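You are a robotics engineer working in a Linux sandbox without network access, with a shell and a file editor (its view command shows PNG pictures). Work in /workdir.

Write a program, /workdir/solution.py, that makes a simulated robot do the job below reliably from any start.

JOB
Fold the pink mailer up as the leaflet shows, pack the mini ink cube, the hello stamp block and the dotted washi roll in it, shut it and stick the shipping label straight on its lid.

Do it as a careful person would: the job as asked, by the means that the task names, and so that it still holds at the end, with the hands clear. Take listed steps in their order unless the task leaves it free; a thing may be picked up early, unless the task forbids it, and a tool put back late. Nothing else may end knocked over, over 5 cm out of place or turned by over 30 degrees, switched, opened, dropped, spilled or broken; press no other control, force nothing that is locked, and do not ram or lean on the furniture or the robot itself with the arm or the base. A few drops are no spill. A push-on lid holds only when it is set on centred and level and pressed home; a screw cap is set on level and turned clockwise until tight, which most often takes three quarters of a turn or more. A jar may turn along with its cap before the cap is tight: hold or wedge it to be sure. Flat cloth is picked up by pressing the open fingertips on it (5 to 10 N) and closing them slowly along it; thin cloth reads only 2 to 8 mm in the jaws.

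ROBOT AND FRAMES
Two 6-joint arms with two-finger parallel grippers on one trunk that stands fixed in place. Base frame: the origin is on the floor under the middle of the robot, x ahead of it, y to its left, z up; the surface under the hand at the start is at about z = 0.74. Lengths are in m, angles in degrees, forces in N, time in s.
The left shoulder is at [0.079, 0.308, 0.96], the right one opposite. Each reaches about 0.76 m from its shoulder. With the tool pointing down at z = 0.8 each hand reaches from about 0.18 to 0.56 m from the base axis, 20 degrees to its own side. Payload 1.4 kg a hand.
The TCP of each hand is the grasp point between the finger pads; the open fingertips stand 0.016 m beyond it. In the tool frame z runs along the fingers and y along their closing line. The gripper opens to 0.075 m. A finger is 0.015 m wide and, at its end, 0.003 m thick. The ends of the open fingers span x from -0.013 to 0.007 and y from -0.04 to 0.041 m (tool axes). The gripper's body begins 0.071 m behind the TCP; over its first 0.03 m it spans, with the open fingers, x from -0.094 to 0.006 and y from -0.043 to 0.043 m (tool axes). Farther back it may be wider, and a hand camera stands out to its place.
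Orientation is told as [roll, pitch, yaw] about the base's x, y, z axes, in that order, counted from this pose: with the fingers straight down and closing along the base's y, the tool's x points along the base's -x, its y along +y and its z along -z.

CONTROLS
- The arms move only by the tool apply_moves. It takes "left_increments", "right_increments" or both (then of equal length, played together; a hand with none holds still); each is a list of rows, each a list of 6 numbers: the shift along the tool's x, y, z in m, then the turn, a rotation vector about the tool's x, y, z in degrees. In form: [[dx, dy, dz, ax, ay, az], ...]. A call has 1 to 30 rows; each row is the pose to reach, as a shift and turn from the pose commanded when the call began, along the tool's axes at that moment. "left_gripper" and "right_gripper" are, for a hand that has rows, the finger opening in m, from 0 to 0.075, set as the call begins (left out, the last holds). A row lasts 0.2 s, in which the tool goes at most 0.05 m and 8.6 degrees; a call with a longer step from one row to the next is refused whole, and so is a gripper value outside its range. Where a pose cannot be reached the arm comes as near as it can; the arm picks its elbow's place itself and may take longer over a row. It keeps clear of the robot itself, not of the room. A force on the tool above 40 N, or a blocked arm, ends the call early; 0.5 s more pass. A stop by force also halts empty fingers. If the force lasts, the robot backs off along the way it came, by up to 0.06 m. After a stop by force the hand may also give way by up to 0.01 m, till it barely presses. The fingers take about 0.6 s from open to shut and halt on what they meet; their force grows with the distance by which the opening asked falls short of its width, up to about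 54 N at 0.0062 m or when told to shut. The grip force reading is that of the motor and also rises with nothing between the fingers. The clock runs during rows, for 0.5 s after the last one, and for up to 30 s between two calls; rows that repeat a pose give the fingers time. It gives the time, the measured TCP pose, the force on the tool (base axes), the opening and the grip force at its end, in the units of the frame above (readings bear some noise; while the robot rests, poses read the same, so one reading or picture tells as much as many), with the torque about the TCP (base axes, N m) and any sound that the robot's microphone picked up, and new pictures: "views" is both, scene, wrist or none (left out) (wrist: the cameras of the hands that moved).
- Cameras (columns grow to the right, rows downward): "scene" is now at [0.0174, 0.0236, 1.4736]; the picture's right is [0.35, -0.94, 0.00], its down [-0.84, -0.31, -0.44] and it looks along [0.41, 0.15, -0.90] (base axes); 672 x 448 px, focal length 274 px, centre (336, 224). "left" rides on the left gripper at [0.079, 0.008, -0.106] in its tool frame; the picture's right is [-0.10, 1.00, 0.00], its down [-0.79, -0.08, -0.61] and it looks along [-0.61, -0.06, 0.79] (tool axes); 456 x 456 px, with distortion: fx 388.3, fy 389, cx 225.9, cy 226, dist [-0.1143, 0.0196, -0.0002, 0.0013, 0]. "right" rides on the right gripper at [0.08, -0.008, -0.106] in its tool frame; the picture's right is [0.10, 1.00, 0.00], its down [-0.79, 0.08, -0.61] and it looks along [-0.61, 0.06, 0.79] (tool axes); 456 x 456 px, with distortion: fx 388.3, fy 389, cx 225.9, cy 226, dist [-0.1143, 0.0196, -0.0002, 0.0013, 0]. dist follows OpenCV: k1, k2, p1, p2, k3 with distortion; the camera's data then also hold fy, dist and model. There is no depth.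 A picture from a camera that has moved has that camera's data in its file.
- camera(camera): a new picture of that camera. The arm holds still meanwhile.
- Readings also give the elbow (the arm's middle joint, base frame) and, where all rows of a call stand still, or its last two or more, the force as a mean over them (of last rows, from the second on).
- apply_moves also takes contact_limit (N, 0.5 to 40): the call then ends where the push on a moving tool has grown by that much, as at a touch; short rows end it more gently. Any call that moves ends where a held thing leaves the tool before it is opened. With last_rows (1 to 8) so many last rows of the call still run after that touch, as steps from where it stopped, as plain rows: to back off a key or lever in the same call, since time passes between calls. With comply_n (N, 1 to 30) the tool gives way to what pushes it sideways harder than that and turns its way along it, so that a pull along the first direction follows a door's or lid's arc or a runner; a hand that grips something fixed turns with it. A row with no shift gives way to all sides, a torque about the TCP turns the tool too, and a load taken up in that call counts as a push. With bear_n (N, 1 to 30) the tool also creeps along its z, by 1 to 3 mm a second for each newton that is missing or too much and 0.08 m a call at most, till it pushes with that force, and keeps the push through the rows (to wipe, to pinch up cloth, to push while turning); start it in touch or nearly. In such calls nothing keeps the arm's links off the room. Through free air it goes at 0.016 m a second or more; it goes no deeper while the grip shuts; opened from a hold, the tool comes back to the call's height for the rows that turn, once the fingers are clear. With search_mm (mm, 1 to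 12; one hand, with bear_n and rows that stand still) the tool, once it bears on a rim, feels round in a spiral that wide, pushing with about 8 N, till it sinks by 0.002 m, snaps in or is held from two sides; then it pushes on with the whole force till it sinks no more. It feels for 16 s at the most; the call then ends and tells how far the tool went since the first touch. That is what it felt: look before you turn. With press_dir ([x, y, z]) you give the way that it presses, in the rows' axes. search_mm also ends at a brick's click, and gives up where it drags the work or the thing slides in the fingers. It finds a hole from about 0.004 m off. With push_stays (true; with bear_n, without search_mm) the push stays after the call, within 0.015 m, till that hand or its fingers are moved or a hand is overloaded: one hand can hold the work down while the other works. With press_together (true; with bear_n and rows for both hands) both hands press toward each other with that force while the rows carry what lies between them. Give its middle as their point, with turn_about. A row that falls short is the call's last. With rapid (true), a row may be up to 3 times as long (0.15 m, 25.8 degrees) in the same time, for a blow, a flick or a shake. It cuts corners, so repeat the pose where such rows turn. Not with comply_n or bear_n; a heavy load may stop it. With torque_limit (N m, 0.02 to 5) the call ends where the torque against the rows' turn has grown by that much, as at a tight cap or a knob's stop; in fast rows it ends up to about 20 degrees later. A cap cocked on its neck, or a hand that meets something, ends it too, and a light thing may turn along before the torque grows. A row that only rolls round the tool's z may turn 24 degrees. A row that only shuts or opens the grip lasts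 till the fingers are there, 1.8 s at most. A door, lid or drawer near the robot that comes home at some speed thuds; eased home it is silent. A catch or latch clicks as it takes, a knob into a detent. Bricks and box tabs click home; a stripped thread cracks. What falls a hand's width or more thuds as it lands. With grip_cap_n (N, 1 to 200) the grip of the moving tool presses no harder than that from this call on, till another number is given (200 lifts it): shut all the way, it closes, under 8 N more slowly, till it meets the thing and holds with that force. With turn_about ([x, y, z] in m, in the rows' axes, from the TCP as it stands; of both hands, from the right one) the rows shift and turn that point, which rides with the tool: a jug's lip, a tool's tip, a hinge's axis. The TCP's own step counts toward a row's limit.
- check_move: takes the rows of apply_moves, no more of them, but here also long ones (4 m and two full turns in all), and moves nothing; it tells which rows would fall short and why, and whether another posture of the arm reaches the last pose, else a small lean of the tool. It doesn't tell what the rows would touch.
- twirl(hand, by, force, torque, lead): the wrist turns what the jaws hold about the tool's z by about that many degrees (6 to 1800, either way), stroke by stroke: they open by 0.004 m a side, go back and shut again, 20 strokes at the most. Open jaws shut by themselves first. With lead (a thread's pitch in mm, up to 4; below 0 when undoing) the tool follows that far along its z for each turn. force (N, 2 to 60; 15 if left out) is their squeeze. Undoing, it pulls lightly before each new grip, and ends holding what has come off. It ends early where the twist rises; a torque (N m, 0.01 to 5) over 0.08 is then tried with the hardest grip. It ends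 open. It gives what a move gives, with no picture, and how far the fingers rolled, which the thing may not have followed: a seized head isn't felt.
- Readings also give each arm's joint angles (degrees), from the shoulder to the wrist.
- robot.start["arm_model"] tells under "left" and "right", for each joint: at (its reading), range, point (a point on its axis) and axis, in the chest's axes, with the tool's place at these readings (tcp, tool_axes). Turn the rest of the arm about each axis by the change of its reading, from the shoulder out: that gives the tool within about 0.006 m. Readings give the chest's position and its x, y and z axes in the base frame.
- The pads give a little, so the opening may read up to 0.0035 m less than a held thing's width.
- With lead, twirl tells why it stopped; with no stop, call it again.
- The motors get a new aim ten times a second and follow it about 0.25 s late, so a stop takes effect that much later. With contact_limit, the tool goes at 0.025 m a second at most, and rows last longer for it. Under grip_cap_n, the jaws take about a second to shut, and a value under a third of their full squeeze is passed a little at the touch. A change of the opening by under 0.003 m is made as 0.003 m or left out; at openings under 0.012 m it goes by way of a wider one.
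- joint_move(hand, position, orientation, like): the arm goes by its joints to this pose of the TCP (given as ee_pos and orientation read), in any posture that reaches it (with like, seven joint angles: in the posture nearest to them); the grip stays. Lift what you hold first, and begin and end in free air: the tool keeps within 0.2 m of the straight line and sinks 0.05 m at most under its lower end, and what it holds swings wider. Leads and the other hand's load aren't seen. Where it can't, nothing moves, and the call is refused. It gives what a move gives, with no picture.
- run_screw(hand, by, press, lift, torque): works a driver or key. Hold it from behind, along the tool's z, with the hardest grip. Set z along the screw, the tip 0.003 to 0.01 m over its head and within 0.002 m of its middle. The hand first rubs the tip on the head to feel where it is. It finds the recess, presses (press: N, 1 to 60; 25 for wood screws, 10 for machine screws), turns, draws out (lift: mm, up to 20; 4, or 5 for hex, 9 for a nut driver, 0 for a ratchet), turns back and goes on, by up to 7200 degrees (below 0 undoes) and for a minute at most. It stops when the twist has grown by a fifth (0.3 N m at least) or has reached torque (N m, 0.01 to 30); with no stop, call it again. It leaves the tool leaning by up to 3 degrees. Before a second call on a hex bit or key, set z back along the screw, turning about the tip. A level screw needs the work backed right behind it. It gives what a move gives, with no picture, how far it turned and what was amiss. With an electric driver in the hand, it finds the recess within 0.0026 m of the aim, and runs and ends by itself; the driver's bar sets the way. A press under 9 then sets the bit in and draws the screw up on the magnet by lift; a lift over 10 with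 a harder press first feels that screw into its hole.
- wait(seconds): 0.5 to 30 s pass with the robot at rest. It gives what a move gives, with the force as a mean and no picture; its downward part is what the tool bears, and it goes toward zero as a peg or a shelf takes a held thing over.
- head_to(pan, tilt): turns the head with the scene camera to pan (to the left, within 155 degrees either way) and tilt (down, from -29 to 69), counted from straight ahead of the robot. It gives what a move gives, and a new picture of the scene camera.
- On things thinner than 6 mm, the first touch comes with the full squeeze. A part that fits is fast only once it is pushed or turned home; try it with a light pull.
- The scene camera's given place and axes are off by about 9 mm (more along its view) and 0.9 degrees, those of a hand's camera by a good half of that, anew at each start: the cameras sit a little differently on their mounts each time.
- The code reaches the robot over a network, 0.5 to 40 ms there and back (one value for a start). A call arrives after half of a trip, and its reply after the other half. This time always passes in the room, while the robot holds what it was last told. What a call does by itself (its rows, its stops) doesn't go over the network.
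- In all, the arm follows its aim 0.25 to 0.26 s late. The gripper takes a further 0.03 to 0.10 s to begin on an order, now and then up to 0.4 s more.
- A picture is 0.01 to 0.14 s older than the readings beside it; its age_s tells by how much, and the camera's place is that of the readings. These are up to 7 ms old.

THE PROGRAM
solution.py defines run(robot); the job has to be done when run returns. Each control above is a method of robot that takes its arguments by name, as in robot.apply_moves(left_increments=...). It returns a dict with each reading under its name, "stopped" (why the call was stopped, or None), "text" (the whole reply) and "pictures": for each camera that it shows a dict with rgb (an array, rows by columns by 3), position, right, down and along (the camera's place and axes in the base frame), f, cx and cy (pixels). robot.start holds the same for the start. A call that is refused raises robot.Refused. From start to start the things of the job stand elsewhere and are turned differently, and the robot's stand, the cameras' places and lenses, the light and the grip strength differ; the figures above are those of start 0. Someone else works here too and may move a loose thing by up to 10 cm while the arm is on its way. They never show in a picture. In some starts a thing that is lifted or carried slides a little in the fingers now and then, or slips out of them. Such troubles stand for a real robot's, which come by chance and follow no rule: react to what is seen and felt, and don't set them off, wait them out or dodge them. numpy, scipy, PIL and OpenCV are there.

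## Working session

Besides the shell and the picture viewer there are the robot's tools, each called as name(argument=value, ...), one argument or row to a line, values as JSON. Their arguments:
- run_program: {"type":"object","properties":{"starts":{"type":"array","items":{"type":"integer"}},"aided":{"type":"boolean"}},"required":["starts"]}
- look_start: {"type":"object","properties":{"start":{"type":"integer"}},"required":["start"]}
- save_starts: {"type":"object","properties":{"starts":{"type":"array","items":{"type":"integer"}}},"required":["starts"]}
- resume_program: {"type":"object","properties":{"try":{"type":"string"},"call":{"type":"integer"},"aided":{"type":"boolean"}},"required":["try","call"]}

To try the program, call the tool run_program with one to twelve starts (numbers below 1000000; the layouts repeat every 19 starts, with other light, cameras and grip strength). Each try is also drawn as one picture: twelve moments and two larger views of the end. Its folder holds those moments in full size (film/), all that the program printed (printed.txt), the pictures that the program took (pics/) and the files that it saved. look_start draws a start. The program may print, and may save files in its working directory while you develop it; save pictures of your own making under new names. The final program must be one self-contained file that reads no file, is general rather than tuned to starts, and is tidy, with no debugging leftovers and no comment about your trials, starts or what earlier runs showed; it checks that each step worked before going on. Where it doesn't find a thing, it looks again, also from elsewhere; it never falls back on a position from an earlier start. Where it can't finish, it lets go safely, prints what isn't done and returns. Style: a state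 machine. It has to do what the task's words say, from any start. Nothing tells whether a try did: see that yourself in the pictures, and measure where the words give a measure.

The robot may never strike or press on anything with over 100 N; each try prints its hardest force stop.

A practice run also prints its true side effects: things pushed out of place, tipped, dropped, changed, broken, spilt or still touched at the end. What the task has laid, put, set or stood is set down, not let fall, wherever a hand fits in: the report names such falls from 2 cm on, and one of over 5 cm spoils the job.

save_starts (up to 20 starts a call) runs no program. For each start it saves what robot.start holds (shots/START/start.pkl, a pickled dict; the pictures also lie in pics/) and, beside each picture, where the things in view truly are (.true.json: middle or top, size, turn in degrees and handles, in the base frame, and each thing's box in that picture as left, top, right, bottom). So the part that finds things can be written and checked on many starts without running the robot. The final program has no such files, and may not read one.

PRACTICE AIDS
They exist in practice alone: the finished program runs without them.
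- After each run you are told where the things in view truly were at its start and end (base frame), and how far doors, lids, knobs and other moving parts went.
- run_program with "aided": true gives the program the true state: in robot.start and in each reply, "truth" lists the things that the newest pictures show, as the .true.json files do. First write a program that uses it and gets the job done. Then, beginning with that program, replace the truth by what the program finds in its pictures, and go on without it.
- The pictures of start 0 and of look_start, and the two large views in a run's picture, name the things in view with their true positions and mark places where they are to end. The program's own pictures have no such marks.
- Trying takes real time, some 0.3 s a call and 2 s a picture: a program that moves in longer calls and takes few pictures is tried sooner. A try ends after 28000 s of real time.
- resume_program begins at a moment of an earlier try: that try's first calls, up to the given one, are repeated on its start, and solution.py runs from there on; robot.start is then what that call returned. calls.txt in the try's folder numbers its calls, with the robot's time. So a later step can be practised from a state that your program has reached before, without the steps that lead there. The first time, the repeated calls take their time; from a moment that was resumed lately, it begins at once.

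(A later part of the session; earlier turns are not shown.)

```bash
cd /workdir && wc -l src/*.py && ls runs | tail -20 && cat src/60_job.py | sed -n 1,330p
```

```text
   234 src/10_geometry.py
   123 src/20_mailer.py
   182 src/30_vision.py
   109 src/35_things.py
   251 src/40_tracker.py
   242 src/50_motion.py
   262 src/55_hand.py
   421 src/58_strokes.py
   638 src/60_job.py
  2462 total
086_start123
087_start123
088_start133
088_start135
088_start136
088_start138
088_start142
088_start145
089_start135
090_start142
091_start142
092_start137
092_start140
092_start144
092_start146
092_start147
092_start148
093_start140
094_start137
095_start137
# ---------------------------------------------------------------------------------------------
# Sliding the blank to where both hands can work on it

BLANK_MIDDLE = frame((38, 0, 0))
FINGER_SPOTS = np.array([(-28, 204, 0), (-28, -204, 0), (-76, 135, 0), (214, 76, 0)])  # where fingers touch the mat
NEAREST_SPOTS = lattice([-170], (-140, 140), [0])  # how near the robot the hands come
FARTHEST_SPOTS = lattice([250], (-215, 215), [130])  # how far the wrists swing out behind the mailer


def work_place(room, angles, slack=18):
    """Where the mailer should lie with such folds. That is where it lies now, unless it does worse there by slack."""
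    bulk = np.vstack([card_points(folded(np.eye(4), angles), ["flap"])[::3], FARTHEST_SPOTS])
    fingers = FINGER_SPOTS[:3 if angles.get("back", 0) > 10 else 4] * (1, SIDE[leading_hand(room)], 1)
    _, mat_y, mat_yaw = plan_of(room.mat)

    def worth(plans):
        x, y, yaw = plans.T
        ahead, aside, up = place(inverse(room.mat), spread_out(bulk, plans)).T
        middle = place(inverse(room.label.pose), spread_out(BLANK_MIDDLE[None, :3, 3], plans))[:, 0]
        lacks = [np.minimum(ahead - LEAFLET_SLOPE * up - LEAFLET_FOOT, 250 - np.abs(aside)).max(axis=0) + 14,
                 (np.abs(place(inverse(room.mat), spread_out(fingers, plans))[..., :2]) - MAT).max(axis=(1, 2)) + 10,
                 250 - norm(middle - np.clip(middle, *np.transpose(FEEDER))),
                 (178 - spread_out(NEAREST_SPOTS, plans)[..., 0].min(axis=1)) / 2]
        return -(4 * np.maximum(lacks, 0).sum(axis=0) + 0.6 * np.abs(x - 355) + 2 * np.abs(wrap(yaw - mat_yaw / 4))
                 + 0.2 * np.abs(y - mat_y - 10) + 0.5 * np.maximum(np.abs(y) - 70, 0))

    now = plan_of(room.tracker.box)
    best = best_plan(worth, vec(350, 0, mat_yaw / 4), 160, 4, 0, 1)
    return lying(*(now if np.diff(worth(np.array([now, best])))[0] < slack else best))


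def leading_hand(room):
    """The hand that begins the folding: the left one, unless the mat lies far to the right."""
    return "left" if room.mat[1, 3] > -110 else "right"


def in_slot(slot, camera_side, tilt, y=76.7, z=0.8, cant=6):
    """One tip of the open fingers in a slot of the floor, the other a little above the card."""
    finger = 30 * slot * (1 if camera_side else -1)
    return stance((0, slot * y, z + 6 * sin(tilt)), camera_side, (tilt, camera_side + 180), (cant, 90 * slot),
                  at=(0, finger, 0))


def drag(room, goal):
    """Takes the blank along by a slot, as far towards the goal as one hand can."""
    body, tracker = room.body, room.tracker
    stops = [tracker.box @ BLANK_MIDDLE, goal @ BLANK_MIDDLE]
    if apart(*stops)[1] > 25:
        stops[1:1] = [frame(stops[1][:3, 3] + (-12, 8, 0), stop[:3, :3]) for stop in stops]
    path = [stop @ inverse(BLANK_MIDDLE) for stop in stops[:1] + in_steps({"blank": stops}, 25, 12)["blank"]]
    reached, hand, hook = 1, None, None
    for name in sorted(HANDS, key=lambda name: -SIDE[name] * goal[1, 3]):
        points = room.obstacles(name)
        points = points[points[:, 2] > 6]
        for tilt, camera_side, slot in itertools.product((0, 9, 18), (180, 0), (SIDE[name], -SIDE[name])):
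            pose = in_slot(slot, camera_side, tilt, z=8)
            count = len(list(itertools.takewhile(lambda stop: room.allows(name, [stop @ pose], 60, points, 8), path)))
            if count > reached:
                reached, hand, hook = count, name, functools.partial(in_slot, slot, camera_side, tilt)
    require(hand, "no hand can take the mailer along")
    for _ in range(2):
        room.travel(hand, tracker.box @ hook(81, 25), 60)
        room.look([hand])
        if apart(body.goal(hand), tracker.box @ hook(81, 25))[0] < 8:
            break
    body.move(hand, tracker.box @ hook(81, 6), speed=40)
    body.settle(hand)
    body.move(hand, tracker.box @ hook(81, 2), push=-1.5 * EZ)
    inward = unit((tracker.box @ (hook(70) - hook(80)))[:3, 3])
    down = (np.clip(0.7 * (body.pose(hand)[2, 3] - body.goal(hand)[2, 3]), -1, 3) - 2.2) * EZ
    body.move(hand, tracker.box @ hook(64, 1), speed=10, push=0.7 * inward + down + 0.7 * EZ)
    body.move(hand, *(tracker.box @ shifted(hook(73), x * EX) for x in (6, -6, 0)), speed=20, push=down)
    aim = end = path[reached - 1]
    body.move(hand, *(stop @ hook() for stop in path[:reached]), speed=45, push=down)
    for _ in range(4):
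        tracker.put_box(*plan_of(end), 20, 15)
        room.look([hand])
        lost = apart(body.pose(hand), tracker.box @ hook())[0] > 18
        if lost or norm(vec(*apart(end, tracker.box)) / (4, 1.5)) < 1:
            break
        aim = blend(tracker.box, end, 0.9) @ inverse(tracker.box) @ aim
        body.move(hand, aim @ hook(), speed=25, push=down)
    eased = lying(*plan_of(body.pose(hand) @ inverse(hook())))
    body.move(hand, *(eased @ hook(77.5, z, cant) for z, cant in ((1, 6), (3, 0), (14, -10), (36, -10))), speed=40)


# ---------------------------------------------------------------------------------------------
# Carrying the things to pack

GRIP_ON_ITEMS = 14.0
LEANS = (10, -12, 35, -28)


def gap_for(item):
    return 2 * item.half[1] + 18


def is_packed(item, box):
    return (np.abs(place(inverse(box), item.pose[:3, 3])[:2]) < (42, 66)).all()


def in_the_way(item, spot, box):
    """Whether an item at a spot lies where the card or the hands pass low during the folding."""
    local = np.abs(place(inverse(box), spot)[:2] - [(-20, 0), (100, 0)])
    return norm(np.maximum(local - [(70, 240), (215, 212)], 0)).min() < item.radius


def grasps(room, hand, item, pose, leans, points):
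    """The grasps, as (side, lean), with which a hand can take or leave an item that has a pose."""
    sides = sorted(range(0, 360, item.symmetry), key=lambda side: abs(wrap(plan_of(pose)[2] + side)))
    for lean, side in itertools.product(leans, sides):
        grasp = pose @ item.grasp(side, lean)
        if room.allows(hand, [shifted(grasp, 4 * EZ), shifted(grasp, 40 * EZ)], gap_for(item), points, 8):
            yield side, lean


def can_carry(room, hand, item, stops, points):
    return room.allows(hand, in_steps({hand: stops}, 40, 20)[hand], 2 * item.half[1], points, 8)


def hand_beside(box, spot):
    return "left" if place(inverse(box), spot)[1] > 0 else "right"


def way_into_box(box, hand, item):
    """The hand's poses that bring a held item from beside the mailer to just above its place in it."""
    x, y, _ = item.berth[:3, 3]
    stops = [(x - 6, 175 * SIDE[hand], 28), (x - 6, 125 * SIDE[hand], 70), (x - 6, y, 70), (x - 2, y, 26), (x, y, 23),
             (x, y, CARD + 4)]
    return [box @ frame(stop) @ item.grasp(0, item.lean) for stop in stops]


def packing_grasp(room, hand, item, pose, box, points):
    """A grasp with which an item that has this pose can go straight into the mailer, or None."""
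    for grasp in grasps(room, hand, item, pose, [item.lean], points):
        if can_carry(room, hand, item, [shifted(pose @ item.grasp(*grasp), 28 * EZ), way_into_box(box, hand, item)[0]], points):
            return grasp
    return None


def parking(room, item, box, for_folding):
    """A hand, a grasp and a free pose to which they can bring an item, best one fit to pack it from."""
    others = [thing for thing in room.items if thing is not item]
    card = card_points(room.tracker.panels())
    spots = [spot for spot in place(room.mat, lattice(range(-170, 171, 20), range(-372, 373, 12), [0]))
             if not (for_folding and in_the_way(item, spot + 8 * unit(box[:3, 3] - spot), box))
             and norm(card - spot).min() > item.radius + 15
             and all(norm(spot - thing.pose[:3, 3]) > item.radius + thing.radius + 22 for thing in others)]
    spots.sort(key=lambda spot: norm(spot - item.pose[:3, 3]) + 2 * max(0, 400 - spot[0]))
    points = {hand: room.obstacles(hand, item) for hand in HANDS}
    picks = {hand: list(grasps(room, hand, item, item.pose, LEANS, points[hand])) for hand in HANDS}
    for packable, spot, yaw in itertools.product((True, False), spots[:120:3], (0, -45, 45, 90)[:1 + item.symmetry // 60]):
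        pose, hand = lying(*spot[:2], yaw), hand_beside(box, spot)
        if not picks[hand] or packable and not packing_grasp(room, hand, item, pose, box, points[hand]):
            continue
        for (side, lean), pick in itertools.product(grasps(room, hand, item, pose, LEANS, points[hand]), picks[hand]):
            stops = [shifted(stop, 25 * EZ) for stop in (item.pose @ item.grasp(*pick), pose @ item.grasp(side, lean))]
            if pick[1] == lean and apart(*stops)[1] < 120 and can_carry(room, hand, item, stops, points[hand]):
                return hand, pick, pose @ lying(0, 0, side - pick[0])
    raise Trouble(f"there is no way to put the {item.name} aside")


def pick(room, hand, item, grasp):
    """Takes hold of an item, after looking once more where it is."""
    body = room.body
    planned = item.pose @ item.grasp(*grasp)
    room.travel(hand, shifted(planned, 36 * EZ), OPEN)
    require(room.sees(item, body.view(hand)), f"the {item.name} is not where it was")
    pose = min((item.pose @ item.grasp(side, grasp[1]) for side in range(0, 360, item.symmetry)),
               key=lambda pose: apart(pose, planned)[1])
    if item.symmetry < 90:
        pose[:3, :3] = planned[:3, :3]
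    require((np.array(apart(pose, planned)) < (14, 12)).all(), f"the {item.name} has been moved")
    body.move(hand, shifted(pose, 22 * EZ), gap=gap_for(item))
    body.move(hand, pose, speed=40)
    body.settle(hand)
    body.grip(hand, 0, grip_cap_n=GRIP_ON_ITEMS)
    room.load = hand, item, pose
    carry(room, shifted(pose, 8 * EZ))


def carry(room, *poses, speed=70.0):
    hand, item, _ = room.load
    for pose in poses:
        room.body.move(hand, pose, speed=speed)
        require(is_held(room), f"the {item.name} is not in the fingers")


def is_held(room):
    hand, item, _ = room.load
    return abs(room.body.gap(hand) - 2 * item.half[1]) < 6


def put_down(room, rise):
    """Lowers the held item the last 4 mm, until it stands, and leaves it."""
    (hand, item, _), body = room.load, room.body
    body.settle(hand)
    pose = shifted(body.goal(hand), -4 * EZ)
    body.move(hand, pose, speed=20, push=-1.5 * EZ)
    body.move(hand, pose)
    body.grip(hand, 2 * item.half[1] + 7)
    room.load = None
    body.move(hand, shifted(pose, 22 * EZ), speed=40)
    body.move(hand, shifted(pose, rise))
    body.arms[hand].in_step = False


def put_back(room):
    """Returns the item to where it was taken, if it is still in the fingers."""
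    hand, _, home = room.load
    if is_held(room):
        here = room.body.pose(hand)
        height = max(here[2, 3], 85 if apart(here, home)[0] > 60 else 0, home[2, 3] + 4)
        carry(room, *(shifted(pose, (height - pose[2, 3]) * EZ) for pose in (here, home)), shifted(home, 4 * EZ))
        put_down(room, 40 * EZ)
    else:
        room.load = None
        room.body.grip(hand, min(room.body.gap(hand) + 10, OPEN))
        room.body.move(hand, shifted(room.body.goal(hand), 40 * EZ))


def put_aside(room, item, box, for_folding):
    hand, grasp, pose = parking(room, item, box, for_folding)
    pick(room, hand, item, grasp)
    start, end = room.body.goal(hand), pose @ item.grasp(*grasp)
    line = np.linspace(item.pose[:3, 3], pose[:3, 3], 20)
    crowded = any(norm(line - thing.pose[:3, 3]).min() < 85 for thing in room.items if thing is not item)
    rise = 25 if crowded else 9
    carry(room, shifted(start, (rise - 8) * EZ), shifted(end, rise * EZ), shifted(end, 4 * EZ))
    put_down(room, 40 * EZ)
    item.pose = pose
    require(room.sees(item, room.body.view(hand)), f"the {item.name} is not where it was put")


# ---------------------------------------------------------------------------------------------
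# The label. It is pinched by the end that overhangs its feeder and then stands out flat from the fingers.

LABEL_FREE = 58.0
LABEL_PLACE = vec(0, -20, 56)  # its middle on the shut lid


def label_grip(point, camera_side, heading, pitch=50, gap=0):
    """Fingers pointing ahead and down, one above the other, the camera to the left (1) or right (-1)."""
    z, x = vec(*polar(heading), 0), camera_side * vec(*polar(heading + 90), 0)
    return frame(point, turn(pitch * EY) @ np.array([x, cross(z, x), z]).T) @ frame((0, -camera_side * gap / 2, 0))


def laying(style, slope, up=0, back=0, gap=0):
    """The hand's pose when the label's far end is on the lid and the rest slopes up to the fingers."""
    return label_grip(LABEL_PLACE + (38 - LABEL_FREE * cos(slope) - back, 0, LABEL_FREE * sin(slope) + up), *style, gap=gap)


# ---------------------------------------------------------------------------------------------
# The state machine. Each state does one step, checks it and names the next state.

BEARINGS = (  # of a hand's camera: its side of the hand, the hand's lean, which way it leans, the camera's distance
    (180, -15, 180, 260), (100, 0, 0, 225), (60, 25, 130, 215), (150, 25, 110, 225),
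    (200, 30, 90, 215), (235, 5, 90, 205), (170, -5, 180, 195), (90, 22, 90, 235))


class Job:
    TRIES, VISITS = 4, 16  # how often a state may fail in a row, and how often it may be entered
    PARTS = {"pack": "folding the mailer up", "wing": "packing it", "take_label": "shutting it",
             "done": "sticking the label on"}  # each is complete once that state is reached

    def __init__(self, robot):
        self.robot, self.tracker = robot, Tracker()
        self.body = Body(robot, self.tracker)
        self.room = Room(self.body)
        self.hands = {name: Hand(name, self.room) for name in HANDS}
        self.worker, self.helper = self.hands.values()
        self.state, self.failures, self.history = "survey", 0, []
        self.label_style = None

    def swap_roles(self):
        self.worker, self.helper = self.helper, self.worker

    def angle(self, crease):
        return self.tracker.angles[crease]

    def measure(self, **bent):
        """Looks at the creases just worked; those that exist twice are meant on the worker's side."""
        names = [name.replace("_", " ") for name in bent]
        self.room.look(bent={name if name in CREASES else f"{self.worker.name} {name}": angle
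                             for name, angle in zip(names, bent.values())})

    def park(self):
        for name, hand in self.hands.items():
            hand.let_go()
            self.room.park(name)

    # -- getting ready

    def survey(self):
        room, tracker = self.room, self.tracker
        self.body.note(self.robot.head_to(pan=(0, -25, 25)[self.failures % 3], tilt=64))
        room.find_mat()
        self.body.swing(room.parked)
        view = room.find_mat()
        tracker.find_box(view, plan_of(room.mat), 240, 180)
        tracker.loosen(30, 3)
        tracker.update([view])
        require(tracker.agreement() > 0.6, "the mailer is not in sight")
        for thing in (room.label, *room.items):
            if not room.sees(thing, view):
                room.search(thing)
            room.furnish()
        return "calibrate"

    def calibrate(self):
        """Learns the arms' and the cameras' errors by looking at the blank's corners from many sides."""
        room, tracker = self.room, self.tracker
        corners = [(x, s * y, 0) for x, y in ((-100, 85), (-54, 120), (54, 120), (104, 90), (200, 72)) for s in (1, -1)]
        self.park()
        for hand in HANDS:
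            handy = vec(330, tracker.box[1, 3] + 100 * SIDE[hand], 0)
            targets = sorted(place(tracker.box, corners), key=lambda corner: norm(corner - handy))
            sights = (room.vantage(hand, place(tracker.box, (x, 0, 0)), *bearing) for x in (20, 75) for bearing in BEARINGS[::-1])
            views = list(itertools.islice(filter(None, sights), 2))
            for count, (*bearing, distance) in enumerate(BEARINGS, self.failures):
                sights = (room.vantage(hand, target, *bearing, distance + farther)
                          for farther in (0, 50) for target in [targets[count % 3]] + targets)
                views += itertools.islice(filter(None, sights), 1)
            require(len(views) >= 6, f"the {hand} camera cannot get near the mailer")
            tips = find_fingertips(views)
            require(tips is not None, f"the {hand} camera does not show its fingertips")
            tracker.fit_fingertips(views[0], tips)
            tracker.update(views, (60, 40, 25, 12, 7, 4, 3))
            require(tracker.agreement() > 0.7, f"the {hand} camera's pictures do not agree")
            room.park(hand)
```

```bash
cd /workdir && sed -n 330,640p src/60_job.py
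```

```text
            room.park(hand)
        room.look([])
        view = room.find_mat()
        for thing in (room.label, *room.items):
            room.sees(thing, view)
        room.furnish()
        return "make_room"

    def make_room(self):
        room = self.room
        box = work_place(room, {})
        for item in sorted(room.items, key=lambda item: -norm(item.pose[:3, 3] - box[:3, 3])):
            if in_the_way(item, item.pose[:3, 3], box):
                room.search(item)
                put_aside(room, item, box, for_folding=True)
                return "make_room"
        if self.worker.name != leading_hand(room):
            self.swap_roles()
        return "square_up"

    def square_up(self):
        for attempt in range(4):
            goal = work_place(self.room, self.tracker.angles, 18 + 6 * attempt + 24 * self.failures)
            if max(apart(goal, self.tracker.box)) < 1:
                return "raise_lid" if self.angle("back") < 22 else "stand_ear"
            self.park()
            drag(self.room, goal)
            self.park()
            self.room.look([])
        raise Trouble("the mailer does not come to lie square")

    # -- folding the tray

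    def raise_lid(self):
        hold_floor(self.helper)
        if self.angle("back") < 10:
            pry_lid(self.worker, (5.5, 6.5, 5, 7.5)[self.failures])
            self.measure(back=17)
        swing_lid(self.worker, 78)
        self.measure(back=33)
        require(self.angle("back") >= 22, "the back wall does not stay up")
        return "square_up"

    def stand_ear(self):
        hold_floor(self.helper)
        if self.worker.angle("front ear") < 12:
            pry_front_ear(self.worker, (4.5, 6, 5, 7)[self.failures])
            self.measure(front_ear=30)
            require(self.worker.angle("front ear") >= 12, "the front ear did not come off the mat")
        else:
            self.worker.approach(at_flat_ear(30, 62))
        stand_front_ear(self.worker)
        self.measure(front_ear=88)
        require(self.worker.angle("front ear") > 68, "the front ear does not stand")
        return "lift_front"

    def lift_front(self):
        hold_floor(self.helper)
        lift_front_wall(self.worker)
        self.measure(front=38)
        require(self.angle("front") > 24, "the front wall does not stay up")
        return "stand_back"

    def stand_back(self):
        self.worker.stand_by()
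        hold_side_flap(self.helper)
        harder = self.failures if self.angle("back") > 60 else 0
        bend_back_wall_over(self.worker, 149 + harder, 9 + harder)
        self.measure(back=88)
        require(self.angle("back") > 80 - self.failures, "the back wall does not stand")
        return "first_back_ear"

    def first_back_ear(self):
        hold_side_flap(self.helper)
        tuck_back_ear(self.worker, 157)
        self.measure(back=75, back_ear=92)
        require(self.worker.angle("back ear") >= TUCKED, "a back ear does not stay in")
        if self.angle("back") < 85:
            swing_lid(self.worker, 97)
            self.measure(back=88)
        return "stand_front"

    def stand_front(self):
        hold_side_wall(self.worker)
        raise_front_wall(self.helper)
        self.tracker.expect("front", 89, 1.5)
        return "side_wall"

    def side_wall(self):
        hand = self.worker
        hold_front_wall(self.helper)
        if hand.angle("top") < 12:
            curl_side_flap(hand, (5, 6, 4.5, 7)[self.failures])
            self.measure(top=28)
            require(hand.angle("top") >= 12, "the side flap did not come off the mat")
        raise_side_wall(hand)
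        hand.expect(SPRUNG_SIDE)
        roll_side_wall(hand)
        click_side_wall(hand)
        if self.body.clicked:
            hand.expect(LOCKED_SIDE)
        self.measure(outer=hand.angle("outer"))
        require(hand.angle("outer") > 80, "the side wall did not lock")
        self.tracker.lock({f"{hand.name} {crease}": angle for crease, angle in LOCKED_SIDE.items()})
        self.tracker.lock({"front": 89.5, "back": 89.5})
        if not self.body.clicked:
            press_side_wall(hand)
        return "pack" if self.helper.angle("outer") > 80 else "change_sides"

    def change_sides(self):
        self.helper.stand_by()
        self.swap_roles()
        return "other_ears"

    def other_ears(self):
        hold_front_wall(self.helper)
        if self.worker.angle("back ear") < TUCKED:
            tuck_back_ear(self.worker, 147 + 3 * self.failures)
            self.measure(back_ear=92)
        if self.worker.angle("front ear") < TUCKED:
            tuck_front_ear(self.worker, 154 + 3 * self.failures)
            self.measure(front_ear=92)
        require(min(self.worker.angle("back ear"), self.worker.angle("front ear")) >= TUCKED, "an ear does not stay in")
        return "side_wall"

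    # -- packing

    def pack(self):
        room = self.room
        self.park()
        view = room.look([])[0]
        for item in room.items:
            if not room.sees(item, view) and not is_packed(item, self.tracker.box):
                room.search(item)
        loose = [item for item in room.items if not is_packed(item, self.tracker.box)]
        if not loose:
            return "wing"
        item, box = loose[0], self.tracker.box
        hand = hand_beside(box, item.pose[:3, 3])
        grasp = packing_grasp(room, hand, item, item.pose, box, room.obstacles(hand, item))
        if not grasp:
            put_aside(room, item, box, for_folding=False)
            return "pack"
        pick(room, hand, item, grasp)
        carry(room, shifted(self.body.goal(hand), 20 * EZ), *way_into_box(box, hand, item)[:2])
        room.look([hand])
        carry(room, *way_into_box(self.tracker.box, hand, item)[2:], speed=50)
        put_down(room, self.tracker.box[:3, :3] @ (-8, 0, 75))
        item.pose = self.tracker.box @ item.berth
        return "pack"

    # -- shutting

    def wing(self):
        self.worker.stand_by()
        hold_front_wall(self.helper)
        fold_wing(self.worker)
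        self.measure(wing=91)
        require(self.worker.angle("wing") > 78, "a wing does not stay folded")
        if self.helper.angle("wing") > 70:
            return "tuck_flap"
        self.swap_roles()
        return "wing"

    def tuck_flap(self):
        hold_front_wall(self.helper)
        fold_tuck_flap(self.worker)
        self.measure(flap=45)
        require(self.angle("flap") > 30, "the tuck flap does not stay folded")
        return "shut"

    def look_at_lid(self):
        self.worker.stand_by()
        self.tracker.expect("flap", 89, 1)
        self.measure(lid=91)
        if self.angle("lid") < FLAP_INSIDE:
            self.tracker.expect("flap", 50, 3)

    def shut(self):
        hand = self.worker
        if self.failures:
            self.look_at_lid()
        hold_wall_top(self.helper)
        if self.angle("lid") > FLAP_INSIDE:
            hand.approach(on_lid(55), 52)
        else:
            if self.angle("lid") > 33:
                open_lid(hand)
                self.measure(lid=20)
            steer_lid(hand, (1, 2, 2.6, 1.6)[self.failures])
        press_lid(hand)
        self.look_at_lid()
        require(self.angle("lid") > 86, "the lid does not stay shut")
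        self.tracker.lock({"back": 91, "lid": 91, "flap": 89, "left wing": 90, "right wing": 90})
        return "take_label"

    # -- labelling

    def take_label(self):
        room, body, label = self.room, self.body, self.room.label
        name = "left" if label.pose[1, 3] > self.tracker.box[1, 3] else "right"
        self.worker, self.helper = self.hands[name], self.hands[OTHER[name]]
        self.worker.let_go()
        self.helper.stand_by()
        points = room.obstacles(name, label)

        def pose(x, up, style):
            return label.pose @ label_grip((x, 0, label.height + up), *style)

        styles = [(side * SIDE[name], heading * side * SIDE[name]) for heading in (10, 0, 20, -10, -20, -35, -48) for side in (1, -1)]
        style = next((style for style in styles if room.allows(
            name, [pose(-40, 30, style), pose(-32, 4, style), pose(-10, 80, style),
                   self.tracker.box @ laying(style, 53, 25), self.tracker.box @ laying(style, 10, 4, 20)], 10, points, 6)), None)
        require(style, "the label is out of reach")
        self.label_style = style
        room.travel(name, pose(-58, 62, style), 30)
        require(room.sees(label, body.view(name)), "the label is not on its feeder")
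        body.move(name, pose(-40, 20, style), pose(-32, 0, style))
        body.settle(name)
        body.move(name, pose(-19, -1, style), pose(-19, 6, style), speed=20)
        body.move(name, pose(-21, 3, style), gap=16)
        body.move(name, pose(-23, 2, style), gap=0, grip_cap_n=15)
        body.grip(name, 0)
        body.move(name, *(pose(x, up, style) for x, up in ((-20, 15), (-10, 35), (-5, 55), (-10, 80))), speed=30)
        body.move(name, self.tracker.box @ laying(style, 53, 50), speed=80)
        require(not room.sees(label, body.view("scene")), "the label has stayed on its feeder")
        return "lay_label"

    def lay_label(self):
        body, name, style = self.body, self.worker.name, self.label_style
        for up in (16, 5):
            self.room.look()
            body.move(name, self.tracker.box @ laying(style, 53, up), speed=40)
            body.settle(name)
        body.move(name, *(self.tracker.box @ laying(style, slope) for slope in (48, 35, 20, 10)), speed=30)
        return "leave_label"

    def leave_label(self):
        """The label sticks to the lower finger, so it is held down while that is drawn away."""
        body, name, style, box = self.body, self.worker.name, self.label_style, self.tracker.box
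        hold_label(self.helper)
        body.move(name, box @ laying(style, 10, gap=10), gap=10)
        body.move(name, *(box @ laying(style, 10, *way, 10) for way in ((-2, 22), (0, 55), (25, 55))), speed=20)
        require(norm(self.worker.miss()) < 8, "the label does not come off the finger")
        body.arms[name].in_step = False
        return "press_label"

    def press_label(self):
        hand = self.worker

        def pose(x, y, up):
            return stance((LABEL_PLACE + (x, y, up)) * (1, SIDE[hand.name], 1), 180, (18, 90))

        self.helper.stand_by()
        hand.approach(pose(31, 0, 25))
        for x, y in itertools.product(np.linspace(32, -32, 6), (0, 17, -17)):
            hand.stroke([pose(x, y, up) for up in (8, 0, 0, 0, 0, 11)], np.outer((0, -1, -7, -7, 0, 0), EZ))
        hand.by(0, 0, 40)
        return "finish"

    def finish(self):
        self.park()
        self.room.look([])
        label = Thing("label on the lid", "white", (75, 50, LABEL_PLACE[2] - CARD), 180)
        self.room.search(label)
        x, y, yaw = plan_of(inverse(self.tracker.box @ frame(LABEL_PLACE)) @ label.pose)
        require(np.hypot(x, y) < 14 and abs(wrap(yaw, 180)) < 7, "the label is not straight in its place")
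        return "done"

    def done(self):
        print("The mailer is folded, packed, shut and labelled.")

    # -- when a step fails

    def recover(self):
        """Frees the hands. A front wall that nothing else holds up yet is kept for the next try."""
        if self.room.load:
            put_back(self.room)
        if self.state not in ("lay_label", "leave_label"):
            self.worker.back_off()
        if self.state == "side_wall" and self.helper.holds == "pinch":
            pinch_wall(self.helper)
        else:
            self.helper.back_off()

    def give_up(self):
        for action in (self.recover, self.worker.back_off, self.helper.back_off, self.park):
            with contextlib.suppress(Trouble):
                action()
        print("Not done:", ", ".join(part for state, part in self.PARTS.items() if state not in self.history))

    def step(self):
        self.history.append(self.state)
        try:
            require(self.history.count(self.state) <= self.VISITS, "this is getting nowhere")
            if self.failures:
                self.recover()
            self.state, self.failures = getattr(self, self.state)(), 0
        except Trouble as trouble:
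            print(f"{self.state}: {trouble}")
            self.failures += 1
            if self.failures == self.TRIES:
                self.state, self.failures = "give_up", 0


def run(robot):
    job = Job(robot)
    while job.state:
        job.step()
```

```bash
cd /workdir && cat src/55_hand.py src/35_things.py
```

```text
# ---------------------------------------------------------------------------------------------
# Keeping clear of the room

FEEDER = ((-16, 106), (-60, 60), (0, 74))  # in the label's frame
LEAFLET_FOOT, LEAFLET_SLOPE = 235.0, 0.535  # it leans back behind the mat
BOOTH_WALLS = 568.0  # to either side of the mat's middle


class Room:
    """Where things are, and whether an arm can go among them."""

    def __init__(self, body):
        self.body, self.tracker = body, body.tracker
        self.mat = None
        self.load = None  # the hand that holds an item, the item, and the pose in which it was taken
        self.label = Thing("shipping label", "white", (75, 50, 75), 180, ground=["black"])
        self.items = [Item("washi roll", "purple", (41, 41, 17), 15, (23, 6), 45),
                      Item("ink cube", "teal", (42, 42, 18), 90, (-20, 28), 26),
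                      Item("stamp block", "tan", (52, 34, 19), 180, (-15, -33), 28)]
        self.fixed, self.parked = None, {}

    def find_mat(self):
        view = self.body.view("scene")
        self.mat = find_mat(view, self.tracker.evidence(view, "green"))
        self.furnish()
        return view

    def furnish(self):
        """Takes note of the walls, the leaflet and whatever else stands behind the mat, and of the label's feeder."""
        leaflet = [(LEAFLET_FOOT + LEAFLET_SLOPE * (z + 9) + x, y, z) for x, y, z in lattice((0, 2), (-215, 215), (0, 258))]
        walls = [lattice((-700, 460), side * (BOOTH_WALLS + vec(0, 1)), (0, 520)) for side in (1, -1)]
        lumps = [place(self.mat, lump) for lump in (leaflet, lattice((280, 282), (-520, 520), (0, 110)), *walls)]
        if self.label.pose is not None:
            lumps.append(place(self.label.pose, lattice(*FEEDER)))
        self.fixed = skin(lumps + [lattice(*BASE_PLATE)], 16)
        for hand in HANDS:
            poses = [stance((270, y * SIDE[hand], 200), 180) for y in range(450, 200, -15)]
            self.parked[hand] = next((pose for pose in poses if self.allows(
                hand, [pose, shifted(pose, 20 * SIDE[hand] * EY)], OPEN, self.fixed, 25)), poses[-1])

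    def other_arm(self, hand):
        other = OTHER[hand]
        return skin(arm_lumps(other, self.body.chain(other, self.body.joints(other)), self.body.gap(other))[:-3], 20)

    def obstacles(self, hand, but=None):
        """Points on everything except one thing and the hand's own arm."""
        things = [thing.points() for thing in (*self.items, self.label) if thing.pose is not None and thing is not but]
        return np.vstack([self.fixed, card_points(self.tracker.panels()), self.other_arm(hand), *things])

    def room_at(self, hand, joints, gap, points, enough=-np.inf):
        """The least clearance from the points and the mat over a list of joint angles, as far as it is enough."""
        least, corners = np.inf, hand_shape(hand, round(gap))[2]
        for q in joints:
            chain = self.body.chain(hand, q)
            least = min(least, clearance(hand, chain, gap, points), place(chain.pose, corners)[:, 2].min() + 3)
            if least < enough:
                break
        return least

    def allows(self, hand, poses, gap, points, margin=5.0):
        """Whether the hand reaches the poses and keeps a margin from the points there."""
        if min(solve_arm(hand, pose)[1] for pose in poses) < 0:
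            return False
        joints, spare = zip(*(self.body.joints_for(hand, pose) for pose in poses))
        return min(spare) > 4 and self.room_at(hand, joints, gap, points, margin) >= margin

    def travel(self, hand, pose, gap):
        """Takes a free hand to a pose by the first of several ways that keeps clear of everything."""
        start, points = self.body.goal(hand), self.obstacles(hand)
        ways = [[start, pose]]
        detours = ((20, 0), (60, 0), (20, 60), (60, 60), (110, 0), (110, 70), (40, 140), (110, 140), (180, 70))
        for level, (rise, aside) in itertools.product(sorted((start[2, 3], pose[2, 3]), reverse=True), detours):
            first, last = (shifted(end, vec(0, aside * SIDE[hand], max(level + rise - end[2, 3], 0))) for end in (start, pose))
            ways += [[start, last, pose], [start, first, pose], [start, first, last, pose]]
        ways += [[start, shifted(start, 50 * EZ), self.parked[hand], shifted(pose, vec(0, aside * SIDE[hand], 70)), pose]
                 for aside in (0, 70)]
        ends = [self.body.joints_for(hand, end)[0] for end in (start, pose)]
        wanted, best, chosen = min(14.0, self.room_at(hand, ends, gap, points)) - 2, -np.inf, None
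        for way in itertools.takewhile(lambda _: best < wanted, ways):
            joints, spare = zip(*(self.body.joints_for(hand, stop) for stop in way))
            if min(spare[1:]) >= 1:
                path = np.vstack([np.linspace(a, b, int(np.abs((a - b) * (2, 2, 2, 1, 1, 0.7)).max() / 4) + 3)[1:]
                                  for a, b in zip(joints, joints[1:])])
                room = self.room_at(hand, path, gap, points, best)
                if room > best:
                    best, chosen = room, way
        require(best > min(wanted, 4) - 3, f"the {hand} hand finds no free way")
        for stop in chosen[1:]:
            self.body.swing({hand: stop}, {hand: gap})

    def park(self, hand):
        self.travel(hand, self.parked[hand], OPEN)

    def vantage(self, hand, target, camera_side, lean, towards, distance):
        """Brings a hand's camera to look at a point, if there is room for that. Returns the picture or None."""
        rotation = stance(target, SIDE[hand] * camera_side, (lean, SIDE[hand] * towards))
        pose = rotation @ frame(-place(CAMERA_MOUNT[hand], distance * EZ))
        if not self.allows(hand, [pose], OPEN, self.obstacles(hand), 24):
            return None
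        self.travel(hand, pose, OPEN)
        return self.body.view(hand)

    def sees(self, thing, view):
        if view is None or not thing.find(view, self.tracker.robot_mask(view), self.mat):
            return False
        if PANELS["floor"].covers(place(inverse(self.tracker.box), [thing.pose[:3, 3]]))[0]:
            thing.find(view, self.tracker.robot_mask(view), self.mat, CARD)
        return True

    def search(self, thing):
        """Finds a thing with the scene camera, or else by looking over the mat with the hands' cameras."""
        view = self.body.view("scene")
        if self.sees(thing, view):
            return
        for hand in HANDS:
            self.park(hand)
        view = self.body.view("scene")
        if self.sees(thing, view):
            return
        spots = place(self.mat, lattice((-130, 10, 150), (-320, -160, 0, 160, 320), [thing.height]))
        hidden = view.read(cv2.blur(1 - view.tinted("green") - view.tinted("pink"), (45, 45)), spots)
        for spot in spots[np.argsort(-hidden)]:
            hand = "left" if spot[1] > 0 else "right"
            home = SIDE[hand] * atan2(*(SHOULDER[hand] - spot)[1::-1])
            views = (self.vantage(hand, spot, home + side, -18, home + side, 270) for side in (0, -90, 60))
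            if self.sees(thing, next((view for view in views if view), None)):
                return
        raise Trouble(f"the {thing.name} is nowhere to be seen")

    def look(self, hands=HANDS, bent=None):
        """Fits the mailer to new pictures. bent gives the likely angles of the creases that were just worked."""
        tracker = self.tracker
        views = [self.body.view(name) for name in (*hands, "scene")]
        tracker.loosen(4, 2.5)
        for crease, angle in (bent or {}).items():
            tracker.expect(crease, angle, 6)
        state, cover = tracker.state, tracker.cover
        for reach, twist in ((0, 0), (30, 20), (130, 60), (130, 180)):
            tracker.state, tracker.cover = state.copy(), cover.copy()
            if reach:
                tracker.aim(views[-1])
                tracker.find_box(views[-1], plan_of(tracker.box), reach, twist)
            for crease in bent or {}:
                tracker.find_angle(views, crease)
            if reach or tracker.misfit(views[-1]) < 0.08:
                tracker.update(views)
                if tracker.agreement() > 0.55:
                    return views
        tracker.state, tracker.cover = state, cover
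        raise Trouble("the mailer does not look as expected")


class Hand:
    """A hand at work on the mailer. Poses and pushes are told in the mailer's frame as for the left hand;
    the right hand mirrors them."""

    def __init__(self, name, room):
        self.name, self.room, self.body, self.tracker = name, room, room.body, room.tracker
        self.mirror = np.diag([1.0, SIDE[name], 1.0, 1.0])
        self.holds = None

    def axes(self):
        return (self.tracker.box @ self.mirror)[:3, :3]

    def world(self, pose):
        return self.tracker.box @ self.mirror @ pose @ self.mirror

    def local(self, pose):
        return self.mirror @ inverse(self.tracker.box) @ pose @ self.mirror

    def here(self):
        return self.local(self.body.goal(self.name))

    def miss(self):
        """By how much the fingertips are off where they were sent."""
        return (self.local(self.body.pose(self.name)) - self.here())[:3, 3]

    def gap(self):
        return self.body.gap(self.name)

    def angle(self, crease):
        return self.tracker.angles[f"{self.name} {crease}"]

    def expect(self, angles):
        for crease, angle in angles.items():
            self.tracker.expect(f"{self.name} {crease}", angle, 4)

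    def roomiest(self, poses, gap, force):
        """The pose for pressing down in which the hand is clearest of its limits, the room and the other arm.
        The robot also keeps the pose that is asked for, which lies deeper, well away from its base."""
        points, base = np.vstack([self.room.fixed, self.room.other_arm(self.name)]), skin([lattice(*BASE_PLATE)], 16)

        def room(pose):
            q, spare = self.body.joints_for(self.name, self.world(pose))
            asked = Chain(self.name, q + give_for(self.name, q, -force * EZ))
            return min(spare, clearance(self.name, self.body.chain(self.name, q), gap, points),
                       clearance(self.name, asked, gap, base) - 13)

        return max(poses, key=room)

    def travel(self, pose, gap=0):
        self.let_go()
        self.room.travel(self.name, self.world(pose), gap)

    def approach(self, pose, gap=0):
        """Goes to a pose near the mailer and looks from there; follows if the mailer has been moved."""
        for _ in range(3):
            self.travel(pose, gap)
            self.room.look([self.name])
            if apart(self.here(), pose)[0] < 8:
                return
        raise Trouble("the mailer does not stay in its place")

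    def go(self, *poses, push=(0, 0, 0), **options):
        self.body.move(self.name, *map(self.world, poses), push=np.array(push, float) @ self.axes().T, **options)

    def by(self, *shift, **options):
        self.go(shifted(self.here(), vec(*shift)), **options)

    def stroke(self, poses, pushes, speed=60.0, **options):
        """Goes through poses, each with its own push."""
        last, was = self.here(), self.body.arms[self.name].push @ self.axes()
        rows, forces = [], []
        for pose, push in zip(poses, np.array(pushes, float)):
            steps = in_steps({self.name: [last, pose]}, speed * ROW_TIME, 6)[self.name]
            rows += steps
            forces += list(np.linspace(was, push, len(steps) + 1)[1:])
            last, was = pose, push
        self.go(*rows, push=forces, speed=1.5 * speed, **options)

    def settle(self):
        self.body.settle(self.name)

    def pinch(self, force, **options):
        self.body.grip(self.name, 0, grip_cap_n=force, **options)

    def dwell(self, seconds):
        self.body.note(self.body.robot.wait(seconds=seconds))

    def let_go(self):
        """Ends a hold and lifts the hand off."""
        if self.holds:
            pinching, self.holds = self.holds == "pinch", None
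            self.go(self.here())
            if pinching:
                self.go(self.here(), gap=30, grip_cap_n=200)
            self.by(0, 0, 45 if pinching else 20)
            self.body.arms[self.name].in_step = False

    def back_off(self):
        """Draws the hand out from wherever a failed step has left it."""
        self.let_go()
        self.go(self.local(self.body.pose(self.name)))
        if norm(card_points(self.tracker.panels()) - self.body.pose(self.name)[:3, 3]).min() < 25:
            self.go(self.here() @ frame(-45 * EZ), speed=40)
        self.body.arms[self.name].in_step = False

    def stand_by(self):
        """Waits beside the mailer, with the camera on it."""
        self.travel(stance((0, 225, 125), 90, (20, 90)), OPEN)


# ---------------------------------------------------------------------------------------------
# The other things, and finding them

MAT = vec(210, 400)  # half its depth and width


def spread_out(points, plans):
    """The points of a thing for each (x, y, yaw) of it."""
    flat = np.outer(np.exp(1j * np.radians(plans[:, 2])), points[:, 0] + 1j * points[:, 1])
    heights = np.broadcast_to(points[:, 2], flat.shape)
    return np.stack([flat.real + plans[:, :1], flat.imag + plans[:, 1:2], heights], axis=-1)


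def best_plan(score, guess, reach, shift, twist, angle):
    """The best (x, y, yaw) within reach and twist of a guess, in steps of shift and angle."""
    shifts = np.arange(-np.ceil(reach / shift), np.ceil(reach / shift) + 1) * shift
    plans = guess + lattice(shifts, shifts, np.arange(-np.ceil(twist / angle), np.ceil(twist / angle) + 1) * angle)
    return plans[np.concatenate([score(part) for part in np.array_split(plans, len(plans) // 1000 + 1)]).argmax()]


def border(half, grow, height, count=12):
    """Points round a rectangle, each moved outward by grow."""
    run = np.linspace(-0.85, 0.85, count)
    return np.vstack([lattice(run * half[0], vec(1, -1) * (half[1] + grow), [height]),
                      lattice(vec(1, -1) * (half[0] + grow), run * half[1], [height])])


def find_mat(view, image):
    """The mat's pose, x away from the robot, from the evidence of green in a picture."""
    ground = lattice(range(0, 800, 10), range(-700, 700, 10), [0])
    green = ground[view.read(image, ground) > 0.5]
    require(len(green) > 400, "the mat is not in sight")
    guess, reach, twist = vec(*np.median(green, axis=0)), 200, 80
    for shift, angle in ((25, 5), (6, 1), (1.5, 0.3)):
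        inner, outer = (np.vstack([border(MAT, sign * k * shift, 0, 20) for k in (1, 2)]) for sign in (-1, 1))
        guess = best_plan(lambda plans: np.minimum(view.read(image, spread_out(inner, plans)),
                                                   -view.read(image, spread_out(outer, plans))).sum(axis=1),
                          guess, reach, shift, twist, angle)
        reach, twist = shift, angle
    return lying(*guess)


class Thing:
    """A thing with a flat top of one colour. Its pose lies under its middle, x along its length."""

    def __init__(self, name, tint, size, symmetry, ground=("green", "pink")):
        self.name, self.tint, self.symmetry, self.ground = name, tint, symmetry, ground
        self.half, self.height = vec(*size[:2]) / 2, size[2]
        self.radius = self.half[0] if symmetry < 90 else norm(self.half)
        self.pose = None

    def outline(self, grow, height):
        if self.symmetry >= 90:
            return border(self.half, grow, height)
        angles = np.arange(0, 360, 7.5)
        return np.c_[(self.radius + grow) * cos(angles), (self.radius + grow) * sin(angles), np.full(48, height)]

    def points(self):
        return place(self.pose, np.vstack([self.outline(grow, self.height - drop)[::2]
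                                           for grow, drop in ((1, 0), (1, 10), (-10, 0))]))

    def spot(self, view, hidden, mat, level):
        """Roughly where on the mat the picture shows a patch of the thing's colour and size, or None."""
        xs, ys = (np.arange(-half - 10, half + 10, 2.0) for half in MAT)
        points = place(mat, lattice(xs, ys, [level + self.height])).reshape(len(xs), len(ys), 3)
        tinted = view.read(view.tinted(self.tint) * (1 - hidden), points)
        near, wide = (cv2.GaussianBlur(tinted, (0, 0), self.half[1] / k, borderType=cv2.BORDER_CONSTANT) for k in (3, 1))
        ground, shown = (cv2.blur(view.read(image * (1.0 - hidden), points), (60, 60))
                         for image in (sum(map(view.tinted, self.ground)), 1.0))
        share = (near - wide) * np.clip(ground / (0.3 * shown + 0.01), 0, 1) ** 2
        moved = 0 if self.pose is None else norm(points[..., :2] - self.pose[:2, 3])
        best = (share / (1 + moved / 200)).argmax()
        return points.reshape(-1, 3)[best] if share.flat[best] > (0.25 if self.tint == "white" else 0.1) else None

    def find(self, view, hidden, mat, level=0.0):
        """Fits the outline of the thing's top to a picture. Tells whether it is there."""
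        spot = self.spot(view, hidden, mat, level)
        if spot is None:
            return False
        red, green, _ = cv2.split(np.sqrt(view.colours(0.8)))
        pixel, shown = norm(spot - view.pose[:3, 3]) / view.focal[0], 1.0 - hidden

        def contrast(plans, width):
            inner, outer = (spread_out(self.outline(sign * width, spot[2]), plans) for sign in (-1, 1))
            steps = [view.read(image, inner) - view.read(image, outer) for image in (red, green)]
            return np.tanh(np.hypot(*steps) / 5) * view.read(shown, inner) * view.read(shown, outer)

        plan, reach, twist = vec(*spot[:2], plan_of(mat)[2]), self.radius * 0.6, self.symmetry / 2
        for shift, angle in ((2.0, 5.0), (0.6, 1.5), (0.2, 0.4)):
            plan = best_plan(lambda plans: contrast(plans, max(shift, pixel)).sum(axis=1), plan, reach, shift, twist, angle)
            reach, twist = shift, angle
        found = (contrast(plan[None], 1.5 * max(1.0, pixel)) > 0.2).mean() > 0.6
        if found:
            self.pose = lying(*plan, level)
        return found


class Item(Thing):
    """A thing to pack, with its place in the mailer and the hand's lean that gets it there past the lid."""

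    def __init__(self, name, tint, size, symmetry, berth, lean):
        super().__init__(name, tint, size, symmetry)
        self.berth, self.lean = frame((*berth, CARD)), lean

    def grasp(self, side, lean):
        """The hand's pose in the item's frame, across its width."""
        return lying(0, 0, side) @ stance((3, 0, 3 + 6 * abs(sin(lean))), 180, (lean, 180))
```

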